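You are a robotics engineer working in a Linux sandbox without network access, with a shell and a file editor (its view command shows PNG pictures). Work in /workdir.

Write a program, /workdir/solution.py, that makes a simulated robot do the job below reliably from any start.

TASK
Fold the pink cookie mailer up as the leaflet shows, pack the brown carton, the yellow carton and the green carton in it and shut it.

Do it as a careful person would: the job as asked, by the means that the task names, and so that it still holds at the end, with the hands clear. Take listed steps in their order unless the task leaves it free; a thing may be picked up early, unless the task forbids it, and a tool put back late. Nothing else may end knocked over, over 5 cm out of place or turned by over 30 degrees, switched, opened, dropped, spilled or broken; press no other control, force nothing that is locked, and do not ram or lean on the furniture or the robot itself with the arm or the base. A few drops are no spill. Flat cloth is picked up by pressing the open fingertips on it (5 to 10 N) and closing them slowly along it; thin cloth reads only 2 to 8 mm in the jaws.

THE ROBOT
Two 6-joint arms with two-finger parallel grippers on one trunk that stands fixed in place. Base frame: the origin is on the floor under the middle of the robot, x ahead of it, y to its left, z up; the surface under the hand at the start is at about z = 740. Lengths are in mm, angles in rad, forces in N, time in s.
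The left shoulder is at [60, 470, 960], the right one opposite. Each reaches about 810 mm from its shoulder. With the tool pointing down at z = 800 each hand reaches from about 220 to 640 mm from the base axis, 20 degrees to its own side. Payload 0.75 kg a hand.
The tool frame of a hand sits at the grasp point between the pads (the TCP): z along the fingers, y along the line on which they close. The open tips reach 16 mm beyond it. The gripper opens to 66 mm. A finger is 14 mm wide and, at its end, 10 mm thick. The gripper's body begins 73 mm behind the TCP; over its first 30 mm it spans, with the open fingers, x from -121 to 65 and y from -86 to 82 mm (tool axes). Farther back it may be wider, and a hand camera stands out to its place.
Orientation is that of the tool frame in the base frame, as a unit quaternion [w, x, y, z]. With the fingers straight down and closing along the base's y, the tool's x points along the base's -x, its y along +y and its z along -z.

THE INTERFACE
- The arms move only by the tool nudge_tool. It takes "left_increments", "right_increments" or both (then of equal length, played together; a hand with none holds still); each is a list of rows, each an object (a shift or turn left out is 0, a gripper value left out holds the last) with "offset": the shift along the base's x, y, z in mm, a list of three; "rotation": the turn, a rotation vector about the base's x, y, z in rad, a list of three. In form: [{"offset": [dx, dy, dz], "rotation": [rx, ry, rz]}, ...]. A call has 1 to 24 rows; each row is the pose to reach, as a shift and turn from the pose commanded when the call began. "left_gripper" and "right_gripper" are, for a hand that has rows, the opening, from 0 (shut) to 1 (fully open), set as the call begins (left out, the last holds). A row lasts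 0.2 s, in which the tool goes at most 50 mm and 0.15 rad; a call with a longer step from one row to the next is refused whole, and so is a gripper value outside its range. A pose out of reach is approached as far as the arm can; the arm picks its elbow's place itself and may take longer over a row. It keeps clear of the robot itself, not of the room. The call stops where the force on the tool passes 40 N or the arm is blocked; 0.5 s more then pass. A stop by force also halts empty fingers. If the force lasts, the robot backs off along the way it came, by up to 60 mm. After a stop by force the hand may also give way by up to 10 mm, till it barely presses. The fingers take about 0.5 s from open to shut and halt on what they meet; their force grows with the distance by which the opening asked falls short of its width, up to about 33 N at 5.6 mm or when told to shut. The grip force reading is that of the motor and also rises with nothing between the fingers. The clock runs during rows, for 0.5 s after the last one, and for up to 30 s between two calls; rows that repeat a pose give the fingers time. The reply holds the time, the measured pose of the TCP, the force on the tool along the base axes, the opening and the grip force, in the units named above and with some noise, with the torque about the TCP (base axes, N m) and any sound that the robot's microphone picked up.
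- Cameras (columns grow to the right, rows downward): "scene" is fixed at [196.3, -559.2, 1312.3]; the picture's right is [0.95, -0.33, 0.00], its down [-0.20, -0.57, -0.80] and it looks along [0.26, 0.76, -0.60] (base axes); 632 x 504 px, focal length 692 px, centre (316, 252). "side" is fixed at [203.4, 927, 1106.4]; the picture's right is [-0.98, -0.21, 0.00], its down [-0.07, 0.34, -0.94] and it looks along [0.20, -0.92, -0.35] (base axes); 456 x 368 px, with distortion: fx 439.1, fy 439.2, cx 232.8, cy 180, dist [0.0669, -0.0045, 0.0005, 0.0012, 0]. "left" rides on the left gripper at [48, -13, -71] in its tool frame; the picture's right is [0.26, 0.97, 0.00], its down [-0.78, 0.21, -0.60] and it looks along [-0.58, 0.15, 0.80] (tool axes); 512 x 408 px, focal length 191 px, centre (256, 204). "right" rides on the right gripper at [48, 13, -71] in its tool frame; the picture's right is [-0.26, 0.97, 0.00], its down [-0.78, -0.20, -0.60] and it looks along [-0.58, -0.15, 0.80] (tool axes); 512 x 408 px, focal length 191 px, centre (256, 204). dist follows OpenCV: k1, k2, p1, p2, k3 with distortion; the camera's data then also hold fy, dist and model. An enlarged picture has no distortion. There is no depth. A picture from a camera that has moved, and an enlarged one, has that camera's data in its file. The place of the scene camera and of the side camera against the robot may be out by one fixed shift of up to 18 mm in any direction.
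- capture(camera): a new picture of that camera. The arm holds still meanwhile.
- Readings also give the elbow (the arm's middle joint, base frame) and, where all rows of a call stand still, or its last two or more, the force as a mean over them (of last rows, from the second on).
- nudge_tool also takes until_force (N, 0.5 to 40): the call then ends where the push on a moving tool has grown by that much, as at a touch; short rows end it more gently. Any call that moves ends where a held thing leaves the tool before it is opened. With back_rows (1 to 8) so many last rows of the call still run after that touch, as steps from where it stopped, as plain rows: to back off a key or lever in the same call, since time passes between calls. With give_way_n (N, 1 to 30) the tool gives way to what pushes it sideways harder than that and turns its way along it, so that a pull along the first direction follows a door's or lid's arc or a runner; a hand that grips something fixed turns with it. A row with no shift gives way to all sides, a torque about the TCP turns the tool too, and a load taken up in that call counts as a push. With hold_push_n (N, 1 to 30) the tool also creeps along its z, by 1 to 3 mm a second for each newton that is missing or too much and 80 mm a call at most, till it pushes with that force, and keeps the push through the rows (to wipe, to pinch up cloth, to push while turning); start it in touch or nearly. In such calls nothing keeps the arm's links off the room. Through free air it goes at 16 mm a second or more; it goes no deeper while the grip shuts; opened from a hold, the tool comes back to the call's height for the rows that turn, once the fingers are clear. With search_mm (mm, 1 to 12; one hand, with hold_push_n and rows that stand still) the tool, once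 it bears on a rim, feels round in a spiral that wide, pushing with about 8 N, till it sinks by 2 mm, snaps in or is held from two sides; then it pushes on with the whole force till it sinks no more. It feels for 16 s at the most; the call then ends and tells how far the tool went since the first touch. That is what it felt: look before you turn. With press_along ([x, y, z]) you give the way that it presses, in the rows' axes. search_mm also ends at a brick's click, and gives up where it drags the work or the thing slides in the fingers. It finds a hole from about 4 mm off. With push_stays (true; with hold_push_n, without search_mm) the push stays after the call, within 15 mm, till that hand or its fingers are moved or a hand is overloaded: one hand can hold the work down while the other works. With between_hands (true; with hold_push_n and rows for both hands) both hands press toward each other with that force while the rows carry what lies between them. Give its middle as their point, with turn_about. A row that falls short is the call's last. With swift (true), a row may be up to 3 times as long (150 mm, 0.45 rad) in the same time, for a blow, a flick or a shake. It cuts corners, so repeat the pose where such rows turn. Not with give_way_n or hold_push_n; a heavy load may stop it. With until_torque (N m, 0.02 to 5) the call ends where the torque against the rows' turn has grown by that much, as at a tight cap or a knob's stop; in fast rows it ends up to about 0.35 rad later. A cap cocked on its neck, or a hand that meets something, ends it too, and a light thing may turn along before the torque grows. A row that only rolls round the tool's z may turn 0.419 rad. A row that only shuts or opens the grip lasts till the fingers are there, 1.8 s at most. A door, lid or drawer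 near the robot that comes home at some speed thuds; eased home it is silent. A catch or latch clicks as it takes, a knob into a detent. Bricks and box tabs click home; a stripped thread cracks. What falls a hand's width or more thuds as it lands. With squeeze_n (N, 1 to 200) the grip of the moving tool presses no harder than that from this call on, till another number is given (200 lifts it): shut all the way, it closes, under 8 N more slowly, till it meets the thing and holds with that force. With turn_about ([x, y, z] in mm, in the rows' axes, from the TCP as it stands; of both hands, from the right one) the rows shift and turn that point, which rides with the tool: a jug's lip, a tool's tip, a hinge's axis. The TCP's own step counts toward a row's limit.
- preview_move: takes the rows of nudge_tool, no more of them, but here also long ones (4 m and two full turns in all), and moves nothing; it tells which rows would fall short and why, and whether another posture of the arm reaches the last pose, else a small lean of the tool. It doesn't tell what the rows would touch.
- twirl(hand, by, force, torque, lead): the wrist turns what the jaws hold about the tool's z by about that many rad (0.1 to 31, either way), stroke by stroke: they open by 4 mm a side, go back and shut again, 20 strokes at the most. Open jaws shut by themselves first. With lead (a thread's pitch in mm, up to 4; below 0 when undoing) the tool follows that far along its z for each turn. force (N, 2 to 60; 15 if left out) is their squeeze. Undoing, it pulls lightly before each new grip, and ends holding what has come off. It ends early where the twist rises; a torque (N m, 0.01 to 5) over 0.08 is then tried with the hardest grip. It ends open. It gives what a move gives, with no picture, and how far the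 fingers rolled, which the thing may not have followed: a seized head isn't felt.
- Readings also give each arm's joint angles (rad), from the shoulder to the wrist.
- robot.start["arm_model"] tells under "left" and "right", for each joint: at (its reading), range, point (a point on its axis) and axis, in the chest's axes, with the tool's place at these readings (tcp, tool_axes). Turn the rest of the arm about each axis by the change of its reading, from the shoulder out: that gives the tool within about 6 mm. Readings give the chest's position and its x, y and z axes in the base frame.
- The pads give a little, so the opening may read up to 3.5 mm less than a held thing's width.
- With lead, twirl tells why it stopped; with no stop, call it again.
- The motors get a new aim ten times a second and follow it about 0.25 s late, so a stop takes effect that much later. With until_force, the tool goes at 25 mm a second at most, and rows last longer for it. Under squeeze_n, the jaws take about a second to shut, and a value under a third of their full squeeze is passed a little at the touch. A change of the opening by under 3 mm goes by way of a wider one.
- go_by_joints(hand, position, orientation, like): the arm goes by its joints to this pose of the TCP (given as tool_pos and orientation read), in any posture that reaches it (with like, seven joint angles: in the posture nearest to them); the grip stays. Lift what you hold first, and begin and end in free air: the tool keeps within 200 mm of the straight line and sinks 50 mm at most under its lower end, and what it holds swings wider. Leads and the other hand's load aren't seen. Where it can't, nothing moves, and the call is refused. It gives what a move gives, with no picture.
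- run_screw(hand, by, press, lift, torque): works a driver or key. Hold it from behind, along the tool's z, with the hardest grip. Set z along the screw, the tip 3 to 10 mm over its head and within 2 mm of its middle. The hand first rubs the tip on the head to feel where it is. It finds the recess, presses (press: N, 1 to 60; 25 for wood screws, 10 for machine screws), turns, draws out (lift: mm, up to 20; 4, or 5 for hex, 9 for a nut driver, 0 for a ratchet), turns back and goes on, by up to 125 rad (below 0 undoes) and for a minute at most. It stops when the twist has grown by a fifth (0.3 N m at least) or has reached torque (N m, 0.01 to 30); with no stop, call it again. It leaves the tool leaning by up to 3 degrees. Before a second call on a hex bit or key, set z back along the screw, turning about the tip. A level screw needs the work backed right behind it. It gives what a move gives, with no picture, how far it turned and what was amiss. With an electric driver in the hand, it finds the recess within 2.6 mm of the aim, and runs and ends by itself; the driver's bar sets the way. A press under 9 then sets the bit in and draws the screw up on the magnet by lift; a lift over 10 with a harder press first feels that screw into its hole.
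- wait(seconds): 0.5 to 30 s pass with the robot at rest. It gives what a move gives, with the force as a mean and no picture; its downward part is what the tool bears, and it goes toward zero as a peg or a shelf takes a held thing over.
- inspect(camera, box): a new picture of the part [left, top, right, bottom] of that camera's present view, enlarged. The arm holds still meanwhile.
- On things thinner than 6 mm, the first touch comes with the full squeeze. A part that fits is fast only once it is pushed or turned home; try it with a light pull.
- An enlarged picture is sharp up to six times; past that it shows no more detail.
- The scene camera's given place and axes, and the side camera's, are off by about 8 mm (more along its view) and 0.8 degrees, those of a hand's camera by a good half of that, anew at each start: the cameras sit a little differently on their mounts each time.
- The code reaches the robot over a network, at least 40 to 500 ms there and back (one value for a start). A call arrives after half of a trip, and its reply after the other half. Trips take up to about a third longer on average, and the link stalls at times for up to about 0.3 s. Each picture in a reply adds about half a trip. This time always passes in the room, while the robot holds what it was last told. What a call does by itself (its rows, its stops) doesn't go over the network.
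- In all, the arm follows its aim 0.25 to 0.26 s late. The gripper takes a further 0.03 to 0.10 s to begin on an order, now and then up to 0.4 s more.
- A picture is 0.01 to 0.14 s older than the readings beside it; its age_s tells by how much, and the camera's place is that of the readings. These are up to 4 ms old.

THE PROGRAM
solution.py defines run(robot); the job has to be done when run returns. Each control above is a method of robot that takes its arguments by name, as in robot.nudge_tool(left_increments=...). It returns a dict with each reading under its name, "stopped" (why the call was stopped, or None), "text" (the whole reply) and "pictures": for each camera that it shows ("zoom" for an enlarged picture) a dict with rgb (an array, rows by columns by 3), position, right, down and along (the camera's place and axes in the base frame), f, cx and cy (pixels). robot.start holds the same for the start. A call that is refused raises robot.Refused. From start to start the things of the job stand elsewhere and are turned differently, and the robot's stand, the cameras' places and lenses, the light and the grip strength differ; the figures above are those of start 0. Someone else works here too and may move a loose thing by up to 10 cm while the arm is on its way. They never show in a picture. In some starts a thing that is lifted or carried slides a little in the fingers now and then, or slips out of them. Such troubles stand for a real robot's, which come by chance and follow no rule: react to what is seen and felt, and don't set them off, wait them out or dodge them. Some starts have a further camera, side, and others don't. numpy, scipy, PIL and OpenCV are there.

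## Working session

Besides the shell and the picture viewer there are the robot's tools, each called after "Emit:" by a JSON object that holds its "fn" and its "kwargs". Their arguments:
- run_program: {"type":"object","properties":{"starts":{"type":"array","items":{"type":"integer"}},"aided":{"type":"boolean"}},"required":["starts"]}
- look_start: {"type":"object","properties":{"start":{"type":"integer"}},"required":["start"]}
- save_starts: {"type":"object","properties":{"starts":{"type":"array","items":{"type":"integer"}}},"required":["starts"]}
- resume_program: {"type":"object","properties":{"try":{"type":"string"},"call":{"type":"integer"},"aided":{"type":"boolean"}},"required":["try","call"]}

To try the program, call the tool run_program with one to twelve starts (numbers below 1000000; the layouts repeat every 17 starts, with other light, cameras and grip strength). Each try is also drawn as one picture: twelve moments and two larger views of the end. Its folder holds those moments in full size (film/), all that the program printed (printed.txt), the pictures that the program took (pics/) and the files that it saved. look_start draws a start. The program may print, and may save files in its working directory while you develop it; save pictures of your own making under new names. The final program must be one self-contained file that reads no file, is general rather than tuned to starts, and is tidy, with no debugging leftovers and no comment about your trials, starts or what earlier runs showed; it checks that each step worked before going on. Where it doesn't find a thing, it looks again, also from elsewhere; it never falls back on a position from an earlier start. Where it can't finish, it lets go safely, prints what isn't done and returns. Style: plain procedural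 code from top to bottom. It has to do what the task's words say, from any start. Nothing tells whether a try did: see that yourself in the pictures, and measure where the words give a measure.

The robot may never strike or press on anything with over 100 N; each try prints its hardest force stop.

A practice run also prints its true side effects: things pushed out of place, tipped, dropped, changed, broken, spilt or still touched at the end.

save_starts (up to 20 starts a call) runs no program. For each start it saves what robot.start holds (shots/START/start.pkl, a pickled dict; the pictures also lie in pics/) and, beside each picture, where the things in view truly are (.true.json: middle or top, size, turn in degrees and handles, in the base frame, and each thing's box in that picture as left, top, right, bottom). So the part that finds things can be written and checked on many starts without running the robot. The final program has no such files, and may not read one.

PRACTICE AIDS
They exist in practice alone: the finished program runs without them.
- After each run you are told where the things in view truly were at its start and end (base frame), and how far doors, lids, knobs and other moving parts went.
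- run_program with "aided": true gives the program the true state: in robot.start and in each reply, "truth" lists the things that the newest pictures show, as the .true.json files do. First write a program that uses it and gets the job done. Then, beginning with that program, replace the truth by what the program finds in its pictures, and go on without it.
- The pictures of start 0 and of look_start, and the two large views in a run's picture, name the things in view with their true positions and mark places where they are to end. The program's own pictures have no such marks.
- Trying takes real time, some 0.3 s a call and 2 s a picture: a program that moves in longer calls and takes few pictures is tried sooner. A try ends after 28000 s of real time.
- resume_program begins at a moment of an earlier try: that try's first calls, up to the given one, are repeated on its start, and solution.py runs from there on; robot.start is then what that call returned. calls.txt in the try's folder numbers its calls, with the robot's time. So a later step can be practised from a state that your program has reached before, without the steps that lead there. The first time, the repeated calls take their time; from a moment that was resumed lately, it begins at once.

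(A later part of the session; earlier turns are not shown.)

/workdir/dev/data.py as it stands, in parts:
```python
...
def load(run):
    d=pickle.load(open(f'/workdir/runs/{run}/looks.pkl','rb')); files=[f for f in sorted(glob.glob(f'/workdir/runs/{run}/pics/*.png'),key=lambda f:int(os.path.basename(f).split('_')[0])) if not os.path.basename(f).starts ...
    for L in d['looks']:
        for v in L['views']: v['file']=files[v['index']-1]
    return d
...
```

```bash
cd /workdir; for s in 8 0 9; do echo "== $s"; sed -n '/==== shut_side left/,$p' runs/103_start$s/trace.txt | cut -c1-170 | sed -n '17,62p' | grep -v "^ *true\|unpinch\|regain\|settle" | sed 's/<shut_side:[0-9]*//' | head -30; done
```

```text
== 8
296 t576 shut_side:1445 l tip[-0.7 77.7 14.4] err[-0.4 -0.6 -3.6] F[ 4.4 -6.7 -3.9] w38.8 
300 t586 look:926 r tip[ -46.  -104.6  220.5] err[0.5 1.5 1. ] F[ 0.5  0.3 -1.4] w65.7 
      front=86 back=68 lfe=89 lbe=89 lo=88 lt=47 li=100 rfe=88 rbe=79 [377.2  24.4  -1. ]
304 t590 right_back_wall:1402 r tip[  52.1 -177.6   87.3] err[-1.1 -0.3 -0.5] F[-4.9 -0.8  1.7] w65.7 
305 t592 right_back_wall:1403 r tip[  42.9 -100.1   42.9] err[-0.6  0.3 -0.9] F[-4.7 -2.9  2.1] w65.7 
306 t594 right_back_wall:1405 r tip[ 37.8 -79.6  31.1] err[-0.3  0.3  0.6] F[-4.7 -3.2  2.8] w65.7 
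307 t596 right_back_wall:1406 r tip[ 38.3 -79.1  30.2] err[ 0.1  0.8 -0.3] F[-2.4 -0.9  0.6] w47.7 
308 t597 right_back_wall:1407 r tip[ 33.4 -77.4  35.7] err[ 5.8  2.3 12.8] F[3.8 2.7 0.9] w48.9 
309 t598 right_back_wall:1408 r tip[ 27.2 -80.2  19.8] err[ 0.2 -0.3 -2.4] F[ 0.  -1.2  6.7] w47.8 
310 t600 click_side:1414 l tip[ 1.1 81.  18.6] err[ 1.2  0.8 -1.3] F[ 4.2 -5.9 -3.4] w35.9 
311 t601 click_side:1414 l tip[ 1.1 85.8 21.5] err[ 1.3  0.5 -1.4] F[ 4.6 -6.2 -2.7] w22.5 
312 t602 click_side:1414 l tip[-0.9 92.  18.6] err[-0.6  2.6 -7.4] F[ 4.7 -8.6 -0.6] w8.8 
313 t603 click_side:1416 l tip[-3.8 92.8 15. ] err[ -3.5   3.4 -10.9] F[ 2.3 -6.5  4.5] w8.6 
314 t604 click_side:1418 l tip[-4.8 92.4 14.4] err[ -4.4   3.1 -11.5] F[ 2.1 -6.2  2.5] w8.5 
315 t604 click_side:1418 l tip[-4.8 92.4 14.4] err[ -4.4   3.1 -11.5] F[ 1.  -4.8  2.7] w8.7 
316 t605 click_side:1418 l tip[-6.  92.5 13.4] err[ -5.5   3.1 -12.5] F[ 1.7 -5.   3.1] w9.1 
317 t606 click_side:1420 l tip[ 2.2 88.4 22.8] err[ 2.4 -0.8 -1.2] F[-1.6 -0.2 -3.3] w40.2 
318 t608 click_side:1421 l tip[-10.8  89.3  97.4] err[-0.6  0.  -2.6] F[-0.3  1.  -2.2] w40.3 
319 t608 shut_side:1451 r tip[ 30.4 -80.   23.1] err[ 1.4 -0.1 -1.2] F[-3.9 -2.7  2.2] w65.9 
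320 t611 shut_side:1453 r tip[  34.  -185.7   84.3] err[ 1.5  1.5 -0.8] F[ 4.1  2.2 -3.2] w65.9 
321 t612 press_side:1428 l tip[-2.3 87.8 80.2] err[ 0.8 -0.4  0.2] F[-1.9  2.9  1.9] w0.0 
322 t614 press_side:1429 l tip[-1.9 85.5 68.8] err[ 1.1 -2.5  6.8] F[-0.3 -1.3 18.4] w0.0 
323 t615 press_side:1430 l tip[-1.9 85.2 68.3] err[ 1.1 -2.8  6.3] F[ 1.8 -7.2 28.4] w0.0 
324 t617 press_side:1431 l tip[ -1.4  89.7 100.7] err[ 1.8  1.4 -1.2] F[-0.7 -0.5 -2.9] w0.0 
325 t618 press_side:1432 l tip[ -2.3 177.1 142. ] err[ 0.9 -1.1  0.1] F[ 3.8 -3.  -1.2] w0.0 
326 t623 look:926 l tip[-48.2 105.  220.3] err[ 1.6 -0.3  0.3] F[ 2.5 -3.4  0.9] w66.1 r tip[ -45.7 -106.9  218.9] err[ 0.8 -0.7 -0.6] F[-0.1 -1.  -2.6] w65.9 
      front=90 back=86 lfe=88 lbe=82 lo=47 lt=32 li=69 rfe=87 rbe=67 [367.3  31.6  -4. ]
==== shut_side left
331 t628 pinch_front:1131 r tip[-53.9 -77.   84.2] err[-1.1 -1.3 -0.1] F[-2.7 -5.  -0.2] w50.0 
      front=90 back=86 lfe=88 lbe=82 lo=47 lt=32 li=69 rfe=87 rbe=67 [367.3  31.6  -4. ]
== 0
322 t650 roll_side:1386 l tip[ 1.4 72.8 18.4] err[-0.4 -1.3  0.4] F[ 1.  -2.4  2.3] w52.7 
323 t651 shut_side:1445 l tip[-1.3 77.3 14.6] err[-1.  -0.8 -3.3] F[ 4.  -6.6 -3.5] w40.1 
327 t659 look:926 r tip[ -48.4 -103.2  218.4] err[ 0.6  1.7 -0.9] F[ 0.3  1.1 -1.8] w66.2 
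      front=87 back=67 lfe=89 lbe=89 lo=88 lt=55 li=93 rfe=84 rbe=84 [378.5  24.2   1.5]
331 t663 right_back_wall:1402 r tip[  55.1 -178.3   87.9] err[ 0.4 -1.   0.2] F[-5.  -1.7  1.3] w66.2 
332 t665 right_back_wall:1403 r tip[  42.3 -101.5   44.4] err[-2.  -1.1  0.4] F[-4.1 -1.9  2.6] w66.2 
335 t670 right_back_wall:1405 r tip[ 38.8 -79.3  30.7] err[ 0.1  0.6 -0.1] F[-5.6 -2.5  2.1] w66.2 
336 t671 right_back_wall:1406 r tip[ 40.  -78.7  31.5] err[1.3 1.3 0.6] F[-3.2 -1.3  0.9] w47.6 
337 t674 right_back_wall:1407 r tip[ 28.9 -79.8  25.4] err[1.5 0.1 2.8] F[ 4.1  1.9 -2.3] w49.3 
338 t674 right_back_wall:1408 r tip[ 25.5 -80.4  20.8] err[-1.4 -0.5 -1.5] F[-0.  -1.6  6. ] w48.5 
339 t676 click_side:1414 l tip[-0.6 78.  19.7] err[-0.4 -2.1 -0.3] F[ 2.8 -4.5 -2.6] w36.5 
340 t677 click_side:1414 l tip[-1.3 83.6 20.6] err[-1.  -1.5 -2.4] F[ 4.4 -6.5 -2.7] w20.3 
341 t678 click_side:1414 l tip[-2.2 88.1 20.8] err[-1.9 -1.1 -5.2] F[ 3.4 -7.9  0.3] w8.5 
342 t680 click_side:1416 l tip[-4.5 90.3 17.7] err[-4.1  1.  -8.2] F[ 3.1 -7.2  7.7] w8.5 
343 t681 click_side:1418 l tip[-5.  90.4 17.2] err[-4.6  1.2 -8.7] F[ 3.3 -8.8 13.2] w8.2 
344 t682 click_side:1418 l tip[-5.5 90.4 16.8] err[-5.2  1.1 -9.1] F[ 3.3 -9.9 11.2] w8.3 
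345 t683 click_side:1418 l tip[-5.5 90.4 16.8] err[-5.2  1.1 -9.1] F[ 4.7 -9.7 10.9] w8.9 
346 t685 click_side:1420 l tip[-2.  87.6 25.6] err[-1.8 -1.5  1.6] F[-0.7 -1.3 -3.8] w40.0 
347 t686 click_side:1421 l tip[-10.   87.8  98.2] err[ 0.3 -1.2 -1.8] F[ 0.4  0.9 -2.9] w39.5 
348 t687 shut_side:1451 r tip[ 28.2 -79.6  22.4] err[-0.7  0.4 -1.9] F[-4.3 -1.2  2.7] w65.5 
349 t690 shut_side:1453 r tip[  33.3 -186.2   85.8] err[0.8 1.1 0.7] F[ 2.8  1.4 -2.9] w65.5 
350 t691 press_side:1428 l tip[-2.6 88.9 79.9] err[ 0.7  0.7 -0.1] F[-3.1  3.6  1.1] w0.0 
351 t693 press_side:1429 l tip[-2.6 87.4 65.8] err[ 0.5 -0.6  3.8] F[ 0.2 -3.  18. ] w0.0 
352 t694 press_side:1430 l tip[-2.7 87.3 65.3] err[ 0.5 -0.7  3.4] F[ 2.2 -4.2 27.9] w0.0 
353 t696 press_side:1431 l tip[ -3.   89.1 101. ] err[ 0.3  1.  -1. ] F[ 0.2  0.5 -2.8] w0.0 
354 t698 press_side:1432 l tip[ -5.  176.9 141.2] err[-1.8 -1.2 -0.8] F[ 2.3 -3.4  0.2] w0.0 
355 t702 look:926 l tip[-46.4 104.7 219.9] err[-1.2 -2.5 -0.4] F[ 3.4 -4.7 -0.2] w65.8 r tip[ -50.9 -101.9  220.1] err[-0.   2.   0.8] F[ 1.1  0.9 -3. ] w65.5 
      front=90 back=86 lfe=84 lbe=83 lo=48 lt=33 li=69 rfe=83 rbe=78 [368.5  25.1   0.5]
==== shut_side left
360 t708 pinch_front:1131 r tip[-52.9 -76.3  84.2] err[-0.1 -0.6 -0.1] F[-3.3 -4.5  0.7] w50.8 
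== 9
305 t595 roll_side:1386 l tip[ 0.7 74.7 17.8] err[-1.2  0.4 -0.2] F[ 1.2 -2.3  2.2] w51.6 
306 t596 shut_side:1445 l tip[-1.7 79.2 14.9] err[-1.3  0.9 -3.1] F[ 3.6 -5.2 -0.2] w40.3 
310 t605 look:926 r tip[ -50.2 -102.7  217.8] err[-0.6  2.3 -1.2] F[ 1.7  1.2 -1.6] w66.3 
      front=85 back=68 lfe=92 lbe=89 lo=88 lt=53 li=95 rfe=90 rbe=84 [378.   25.    4.5]
314 t608 right_back_wall:1402 r tip[  53.3 -177.    88.2] err[-0.3  0.3  0.4] F[-4.3 -1.   1.9] w66.3 
315 t610 right_back_wall:1403 r tip[ 43.5 -99.3  43.3] err[-0.3  1.1 -0.7] F[-4.4 -2.6  2.2] w66.3 
316 t612 right_back_wall:1405 r tip[ 37.3 -79.2  29.8] err[-1.1  0.7 -0.9] F[-4.8 -2.5  2.4] w66.3 
317 t613 right_back_wall:1406 r tip[ 38.9 -78.2  32.1] err[0.5 1.7 1.4] F[-2.2 -1.1  1.6] w47.5 
318 t615 right_back_wall:1407 r tip[ 27.6 -79.9  23.4] err[0.2 0.  0.7] F[ 4.2  2.1 -0.4] w48.9 
319 t616 right_back_wall:1408 r tip[ 26.5 -80.   21.7] err[-0.6 -0.1 -0.6] F[-1.  -1.2  9. ] w48.5 
320 t618 click_side:1414 l tip[-1.4 80.  18.3] err[-1.3 -0.3 -1.6] F[ 3.3 -5.8 -1.6] w35.6 
321 t619 click_side:1414 l tip[-1.1 84.9 21.6] err[-0.9 -0.4 -1.3] F[ 2.6 -6.3 -2.4] w22.0 
322 t620 click_side:1414 l tip[-2.6 89.8 20.4] err[-2.4  0.5 -5.6] F[ 4.1 -9.9  0.3] w8.2 
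323 t621 click_side:1416 l tip[-4.1 90.4 18.2] err[-3.8  1.2 -7.7] F[  3.7 -11.3   5.3] w8.2 
324 t623 click_side:1418 l tip[-4.9 91.  17.2] err[-4.5  1.7 -8.7] F[  4.3 -10.7   8.8] w8.6 
325 t624 click_side:1418 l tip[-5.1 91.3 16.9] err[-4.7  2.  -9. ] F[  4.1 -10.2   8.9] w8.5 
326 t625 click_side:1418 l tip[-4.8 91.4 17. ] err[-4.5  2.1 -8.9] F[  4.4 -10.8   9.4] w8.6 
327 t627 click_side:1420 l tip[-1.2 89.5 22.2] err[-1.   0.3 -1.7] F[-0.4 -1.7 -1.7] w40.2 
328 t628 click_side:1421 l tip[-11.   88.7  97.1] err[-0.8 -0.6 -2.9] F[-0.4 -0.1 -1.7] w39.7 
329 t629 shut_side:1451 r tip[ 29.5 -79.1  22.5] err[ 0.5  0.8 -1.8] F[-4.  -2.1  2.1] w65.6 
330 t632 shut_side:1453 r tip[  31.7 -186.3   82.1] err[-0.8  0.9 -3.1] F[ 4.   1.8 -3.3] w65.6 
331 t633 press_side:1428 l tip[-2.6 87.  80.5] err[ 0.6 -1.2  0.5] F[-0.6  0.8  1. ] w0.0 
332 t635 press_side:1429 l tip[-3.4 87.6 66.1] err[-0.3 -0.5  4.1] F[ 2.1 -4.2 20.2] w0.0 
333 t636 press_side:1430 l tip[-3.  88.8 65.6] err[0.1 0.7 3.6] F[ 2.9 -6.3 29.3] w0.0 
334 t638 press_side:1431 l tip[-1.8 89.9 99.8] err[ 1.4  1.6 -2.2] F[-0.4  0.7 -2.6] w0.0 
335 t640 press_side:1432 l tip[ -4.4 178.3 139.5] err[-1.1  0.2 -2.4] F[ 3.3 -3.4 -1.2] w0.0 
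336 t644 look:926 l tip[-40.6 109.  219.6] err[ 0.1 -0.1 -0.5] F[ 3.  -2.8 -0.7] w65.4 r tip[ -55.3 -100.8  214.4] err[ 1.6 -0.1 -4.5] F[ 2.4  2.6 -1.9] w65.6 
      front=90 back=86 lfe=87 lbe=81 lo=47 lt=33 li=70 rfe=88 rbe=83 [368.1  22.9   4.5]
==== shut_side left
341 t650 pinch_front:1131 r tip[-54.  -74.1  86.3] err[-1.2  1.6  2. ] F[-3.6 -3.2  0.1] w49.7 
```

```bash
cd /workdir; tail -6 runs/105_start15/trace.txt | cut -c1-330; grep -n "def parked" -A12 f/p3_calib.py; sed -n '/^def calibrate/,$p' f/p3_calib.py; sed -n '/^def raise_front_and_back/,/^def crease_front/p' runs/104_start12/solution.py | tail -32; grep -n "REARING_WAY =\|BACK_BEND\b.*=" runs/104_start12/solution.py; for s in 12 0 8 9 13 5 4 15; do grep -h "vary\|> crease_front\|> shut_side" runs/104_start$s/printed.txt | head -3 | cut -c1-120 | tr '\n' '|'; echo; done
```

```text
39 t94 gather_sights:872<calibrate:888 r tip[ 13.5 -42.7 124.2] err[-0.4 -0.2  5.5] F[-4.2 -9.1 -0.1] w66.2 
42 t97 gather_sights:879<calibrate:888 r tip[  9.9 -50.7 186.3] err[ -4.   -7.8 -12.4] F[1.3 3.4 1. ] w66.2 
43 t102 calibrate:889<calibrate:2229 l tip[ 64.1 208.1 252.2] err[-0.3  0.3  6.2] F[-0.7  0.9  1.3] w65.9 r tip[ 191.4 -391.   164.1] err[225.4  75.3 -82.5] F[-2.3 -0.6  0.5] w66.2 
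46 t112 view_from_above:1283<find_cartons:1293 l tip[ 54.9 208.  250.6] err[ 1.1 -0.2  4.6] F[ 3.9 -2.5  1. ] w65.9 r tip[ 159.4 -406.2  219.1] err[159.4  58.1 -27.1] F[-0.  -0.2 -2.3] w66.2 right hand out of reach, approached as far as the arm can: row 7 (row 7: the arm is stretched; short by 10.0 mm and 0.017 rad)
47 t112 let_go:2064<<module>:74 l tip[ 53.4 207.4 251.3] err[-1.3 -0.4  0.7] F[-2.   1.  -1.9] w65.9 
48 t113 let_go:2064<<module>:74 r tip[ 158.2 -407.3  229.7] err[-1.4 -1.4 10.7] F[ 0.1  0.5 -0.3] w66.2 
264:def parked(hand):
265-    return vec(320, SIDE[hand] * 340, TABLE + 260), tool_axes(hand, 0, 0, -45), ZERO
266-
267-
268-def fixed_cameras():
269-    return [name for name in job.cameras if name not in HANDS]
270-
271-
272-def fixed_views_of_blank():
273-    views = [picture(name, to_base(RIM + 45 * RIM_NORMALS)) for name in fixed_cameras()]
274-    return [view for view in views if view]
275-
276-
def calibrate():
    """Learns where fingers and cameras truly are, from how they see the flat blank."""
    set_fixes(np.zeros(15), np.zeros(15))
    find_blank()
    sights = gather_sights("left") + gather_sights("right")
    swing({hand: parked(hand) for hand in HANDS})
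    need(np.mean(np.array(fit_fixes(sights)) > 0.6) > 0.8, "the pictures of the flat mailer don't agree")
    job.trusted = list(HANDS)
    for view in fixed_views_of_blank():
        pose = fit_blank(view, 3)
        if pose:
            turn = job.axes @ pose[0].T
            position = turn @ (view["position"] - pose[1]) + job.origin
            if norm(position - view["position"]) < 70:
                job.cameras[view["name"]] = placed(job.cameras[view["name"]], position, camera_axes(view) @ turn.T)
                job.trusted.append(view["name"])
    swing({other: parked(other)})
    seat(hand)

    for pose in REARING_WAY:
        carry(hand, pose, lambda: rearing(0, np.interp(job.origin[1], (90, 140), (19, 0))))
    expect({"front": 109})
    look([other])
    job.grasp[0] = where(hand)[1] if abs(where(hand)[1] - job.grasp[0]) > 3 else job.grasp[0]
    need(holds_card(hand), "the front wall has slipped from the fingers")

    def reared(angle, push, turn=0):
        return rearing(angle, np.interp(angle, (0, 90, 150), (19, 15, 45)), push, turn)

    upright = [reared(a, np.interp(a, (0, 70, 90), (2, 4, 17)), min(3.5, a / 12)) for a in range(6, 91, 6)]
    if flat:
        press_down(other, 96, 72, tool_axes(other, 14, 25, 0), 18)
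        move_held(hand, upright, 8, share=0)
        lift_off(other, 20)
        move(other, spot((130, 220, 120), tool_axes(other, 0, 15, 0)), free=True)
    else:
        move(hand, upright, 8)
    move(hand, [reared(a, np.interp(a, (90, 110, 150), (17, 12, 5)), 4.5) for a in np.linspace(96, REARING_TOP, 10)], 8)
    dwell(REARING_WAIT)
    move(hand, [reared(a, np.interp(a, (70, 90, 110, 150), (0, 6, 8, 5))) for a in np.linspace(REARING_TOP, 50, 14)], 12)
    carry(hand, WAY_HOME, lambda: rearing(45, 10))
    move(hand, [rearing(a, a / 5) for a in (35, 20, 10, 0)], 12)
    carry(hand, HOME, lambda: rearing(0, 0))
    unpinch(hand)
    expect({"front": 33, "back": 80})


def crease_front():
1321:REARING_WAY = (vec(300, 90, 9), vec(292, 28, -14))
vary 146 10|205 t443 front=39 back=71 rfe=-0 [393  21   6] > crease_front|283 t630 rfe=95 rbe=84 rw=0 [380  24   0] > shut_side left|
vary 138 25|229 t491 front=37 back=70 lfe=-6 [397  20   8] > crease_front|306 t660 rfe=86 rbe=84 [373  21   0] > shut_side left|
vary 146 10|201 t408 front=36 back=72 [396  23   7] > crease_front|279 t571 rfe=94 rbe=86 [379  19   0] > shut_side left|
vary 150 15|230 t456 front=38 back=73 lid=5 [390  22   5] > crease_front|306 t623 back=78 rfe=94 rbe=87 [377  20   0] > shut_side left|
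vary 138 25|227 t422 front=36 back=70 lfe=0 ro=-0 [398  21   7] > crease_front|303 t588 rfe=84 rbe=83 [376  21  -1] > shut_side left|
vary 146 25|204 t442 front=38 back=72 lfe=-0 [389  24   5] > crease_front|280 t615 rfe=88 rbe=83 [377  22   0] > shut_side left|
vary 150 15|206 t472 front=40 back=73 lid=6 [393  21   6] > crease_front|283 t664 rfe=93 rbe=89 [375  22   0] > shut_side left|
vary 146 25|204 t427 front=38 back=72 [392  22   7] > crease_front|280 t597 rfe=93 rbe=86 rt=7 [377  17  -1] > shut_side left|
```

```bash
cd /workdir; sed -n '/^def gather_sights/,/^def calibrate/p' f/p3_calib.py; cut -c1-200 runs/105_start15/trace.txt | sed -n '12,26p'; sed -n '36,48p' runs/105_start15/calls.txt | tr '\n' ';'; python3 - <<'E'
import pickle,numpy as np
np.set_printoptions(precision=3,suppress=True,linewidth=200)
d=pickle.load(open('runs/105_start15/looks.pkl','rb'))
for h,a in d['arms'].items(): print(h,a.q,a.fix,a.offset)
E
```

```text
def gather_sights(hand):
    """What a hand's camera sees of the flat blank and of its own fingers, from many leanings."""
    chance, sights = np.random.default_rng(1), []

    def sight():
        view = picture(hand)
        pose = fit_blank(view, 9)
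        if pose:
            sights.append((hand, read_joints(hand), view, False, rim_hits(view, *pose, 1.5)))
        return view

    swing({hand: viewpoint(hand), OTHER[hand]: parked(OTHER[hand])})
    sight()
    for i, leaning in enumerate(CALIBRATION_POSES):
        pose = calibration_pose(hand, *leaning, chance)
        if pose:
            swing({hand: pose})
            view = sight()
            if i % 4 == 0:
                sights.append((hand, read_joints(hand), view, True, finger_hits(hand, view)))
    place, axes = measured(hand)
    view = picture(hand, vec((0, -55, 15), (0, 55, 15), (-25, 0, 0), (25, 0, 0)) @ axes.T + place)
    sights.append((hand, read_joints(hand), view, True, finger_hits(hand, view)))
    move(hand, shifted(arms[hand].aim, z=80), free=True)
    need(sum(not of_fingers for _, _, _, of_fingers, _ in sights) >= 4, f"the {hand} camera saw too little")
    return sights


def calibrate():
22 t41 gather_sights:879<calibrate:888 l tip[ 58.9 -50.5 182.9] err[-1.2 -0.5  6.6] F[ 0.1  0.9 -1.6] w65.9 
23 t44 gather_sights:867<calibrate:888 l tip[ 64.3 209.2 254.2] err[-0.1  1.3  8.2] F[ 3.8 -2.4 -0.5] w65.9 r tip[-61.  -96.9 224.8] err[ 1.5 -1.3  5.6] F[-2.4 -5.1 -0.2] w66.2 
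25 t47 gather_sights:872<calibrate:888 r tip[-37.7 -61.1 131.7] err[ 0.4 -0.5  6.4] F[-4.  -8.2 -1.4] w66.2 
27 t51 gather_sights:872<calibrate:888 r tip[  44.8 -101.3  132. ] err[1.  0.9 6. ] F[ 4.6  5.4 -0.9] w66.2 
29 t56 gather_sights:872<calibrate:888 r tip[ 72.1 -45.3 132.4] err[-1.  -0.5  5. ] F[-3.5 -7.  -0.2] w66.2 
31 t73 gather_sights:872<calibrate:888 r tip[  35.7 -121.3   97.7] err[-0.1 -0.4  5.5] F[-6.  -6.7  0.5] w66.2 
33 t76 gather_sights:872<calibrate:888 r tip[ -15.3 -120.3  129.6] err[-0.2  0.5  6.8] F[ 1.8  5.3 -1.5] w66.2 
35 t84 gather_sights:872<calibrate:888 r tip[  33.8 -185.2  107. ] err[-0.2 -0.2  7.5] F[ 3.2  3.5 -3.1] w66.2 
37 t88 gather_sights:872<calibrate:888 r tip[-14.8 -87.2 108.3] err[-1.1 -0.1  5.6] F[-4.8 -5.6  0.6] w66.2 
39 t94 gather_sights:872<calibrate:888 r tip[ 13.5 -42.7 124.2] err[-0.4 -0.2  5.5] F[-4.2 -9.1 -0.1] w66.2 
42 t97 gather_sights:879<calibrate:888 r tip[  9.9 -50.7 186.3] err[ -4.   -7.8 -12.4] F[1.3 3.4 1. ] w66.2 
43 t102 calibrate:889<calibrate:2229 l tip[ 64.1 208.1 252.2] err[-0.3  0.3  6.2] F[-0.7  0.9  1.3] w65.9 r tip[ 191.4 -391.   164.1] err[225.4  75.3 -82.5] F[-2.3 -0.6  0.5] w66.2 
46 t112 view_from_above:1283<find_cartons:1293 l tip[ 54.9 208.  250.6] err[ 1.1 -0.2  4.6] F[ 3.9 -2.5  1. ] w65.9 r tip[ 159.4 -406.2  219.1] err[159.4  58.1 -27.1] F[-0.  -0.2 -2.3] w66.2 right han
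47 t112 let_go:2064<<module>:74 l tip[ 53.4 207.4 251.3] err[-1.3 -0.4  0.7] F[-2.   1.  -1.9] w65.9 
48 t113 let_go:2064<<module>:74 r tip[ 158.2 -407.3  229.7] err[-1.4 -1.4 10.7] F[ 0.1  0.5 -0.3] w66.2 
36 83.7 s capture;37 87.7 s nudge_tool;38 87.9 s capture;39 94.3 s nudge_tool;40 94.4 s capture;41 95.2 s inspect;42 97.0 s nudge_tool;43 101.5 s nudge_tool;44 107.9 s inspect;45 108.2 s inspect;46 111.6 s nudge_tool;47 112.5 s nudge_tool;48 113.4 s nudge_tool;left [ 0.465 -0.209  1.999  0.005  1.337 -0.284] [-0.02   0.006 -0.009  0.019  0.013 -0.068  2.37  -0.605 -2.652 -0.002  0.009  0.005  0.011 -0.918 -0.124] [ 0.29  -0.803 -3.   ]
right [ 0.429  0.931  0.377  0.017  2.023 -0.591] [-0.008  0.007 -0.015  0.024 -0.023 -0.024 -3.631 -0.902 -4.44  -0.006  0.012  0.008 -0.019  0.918 -2.337] [-0.644 -1.243 -3.   ]
```

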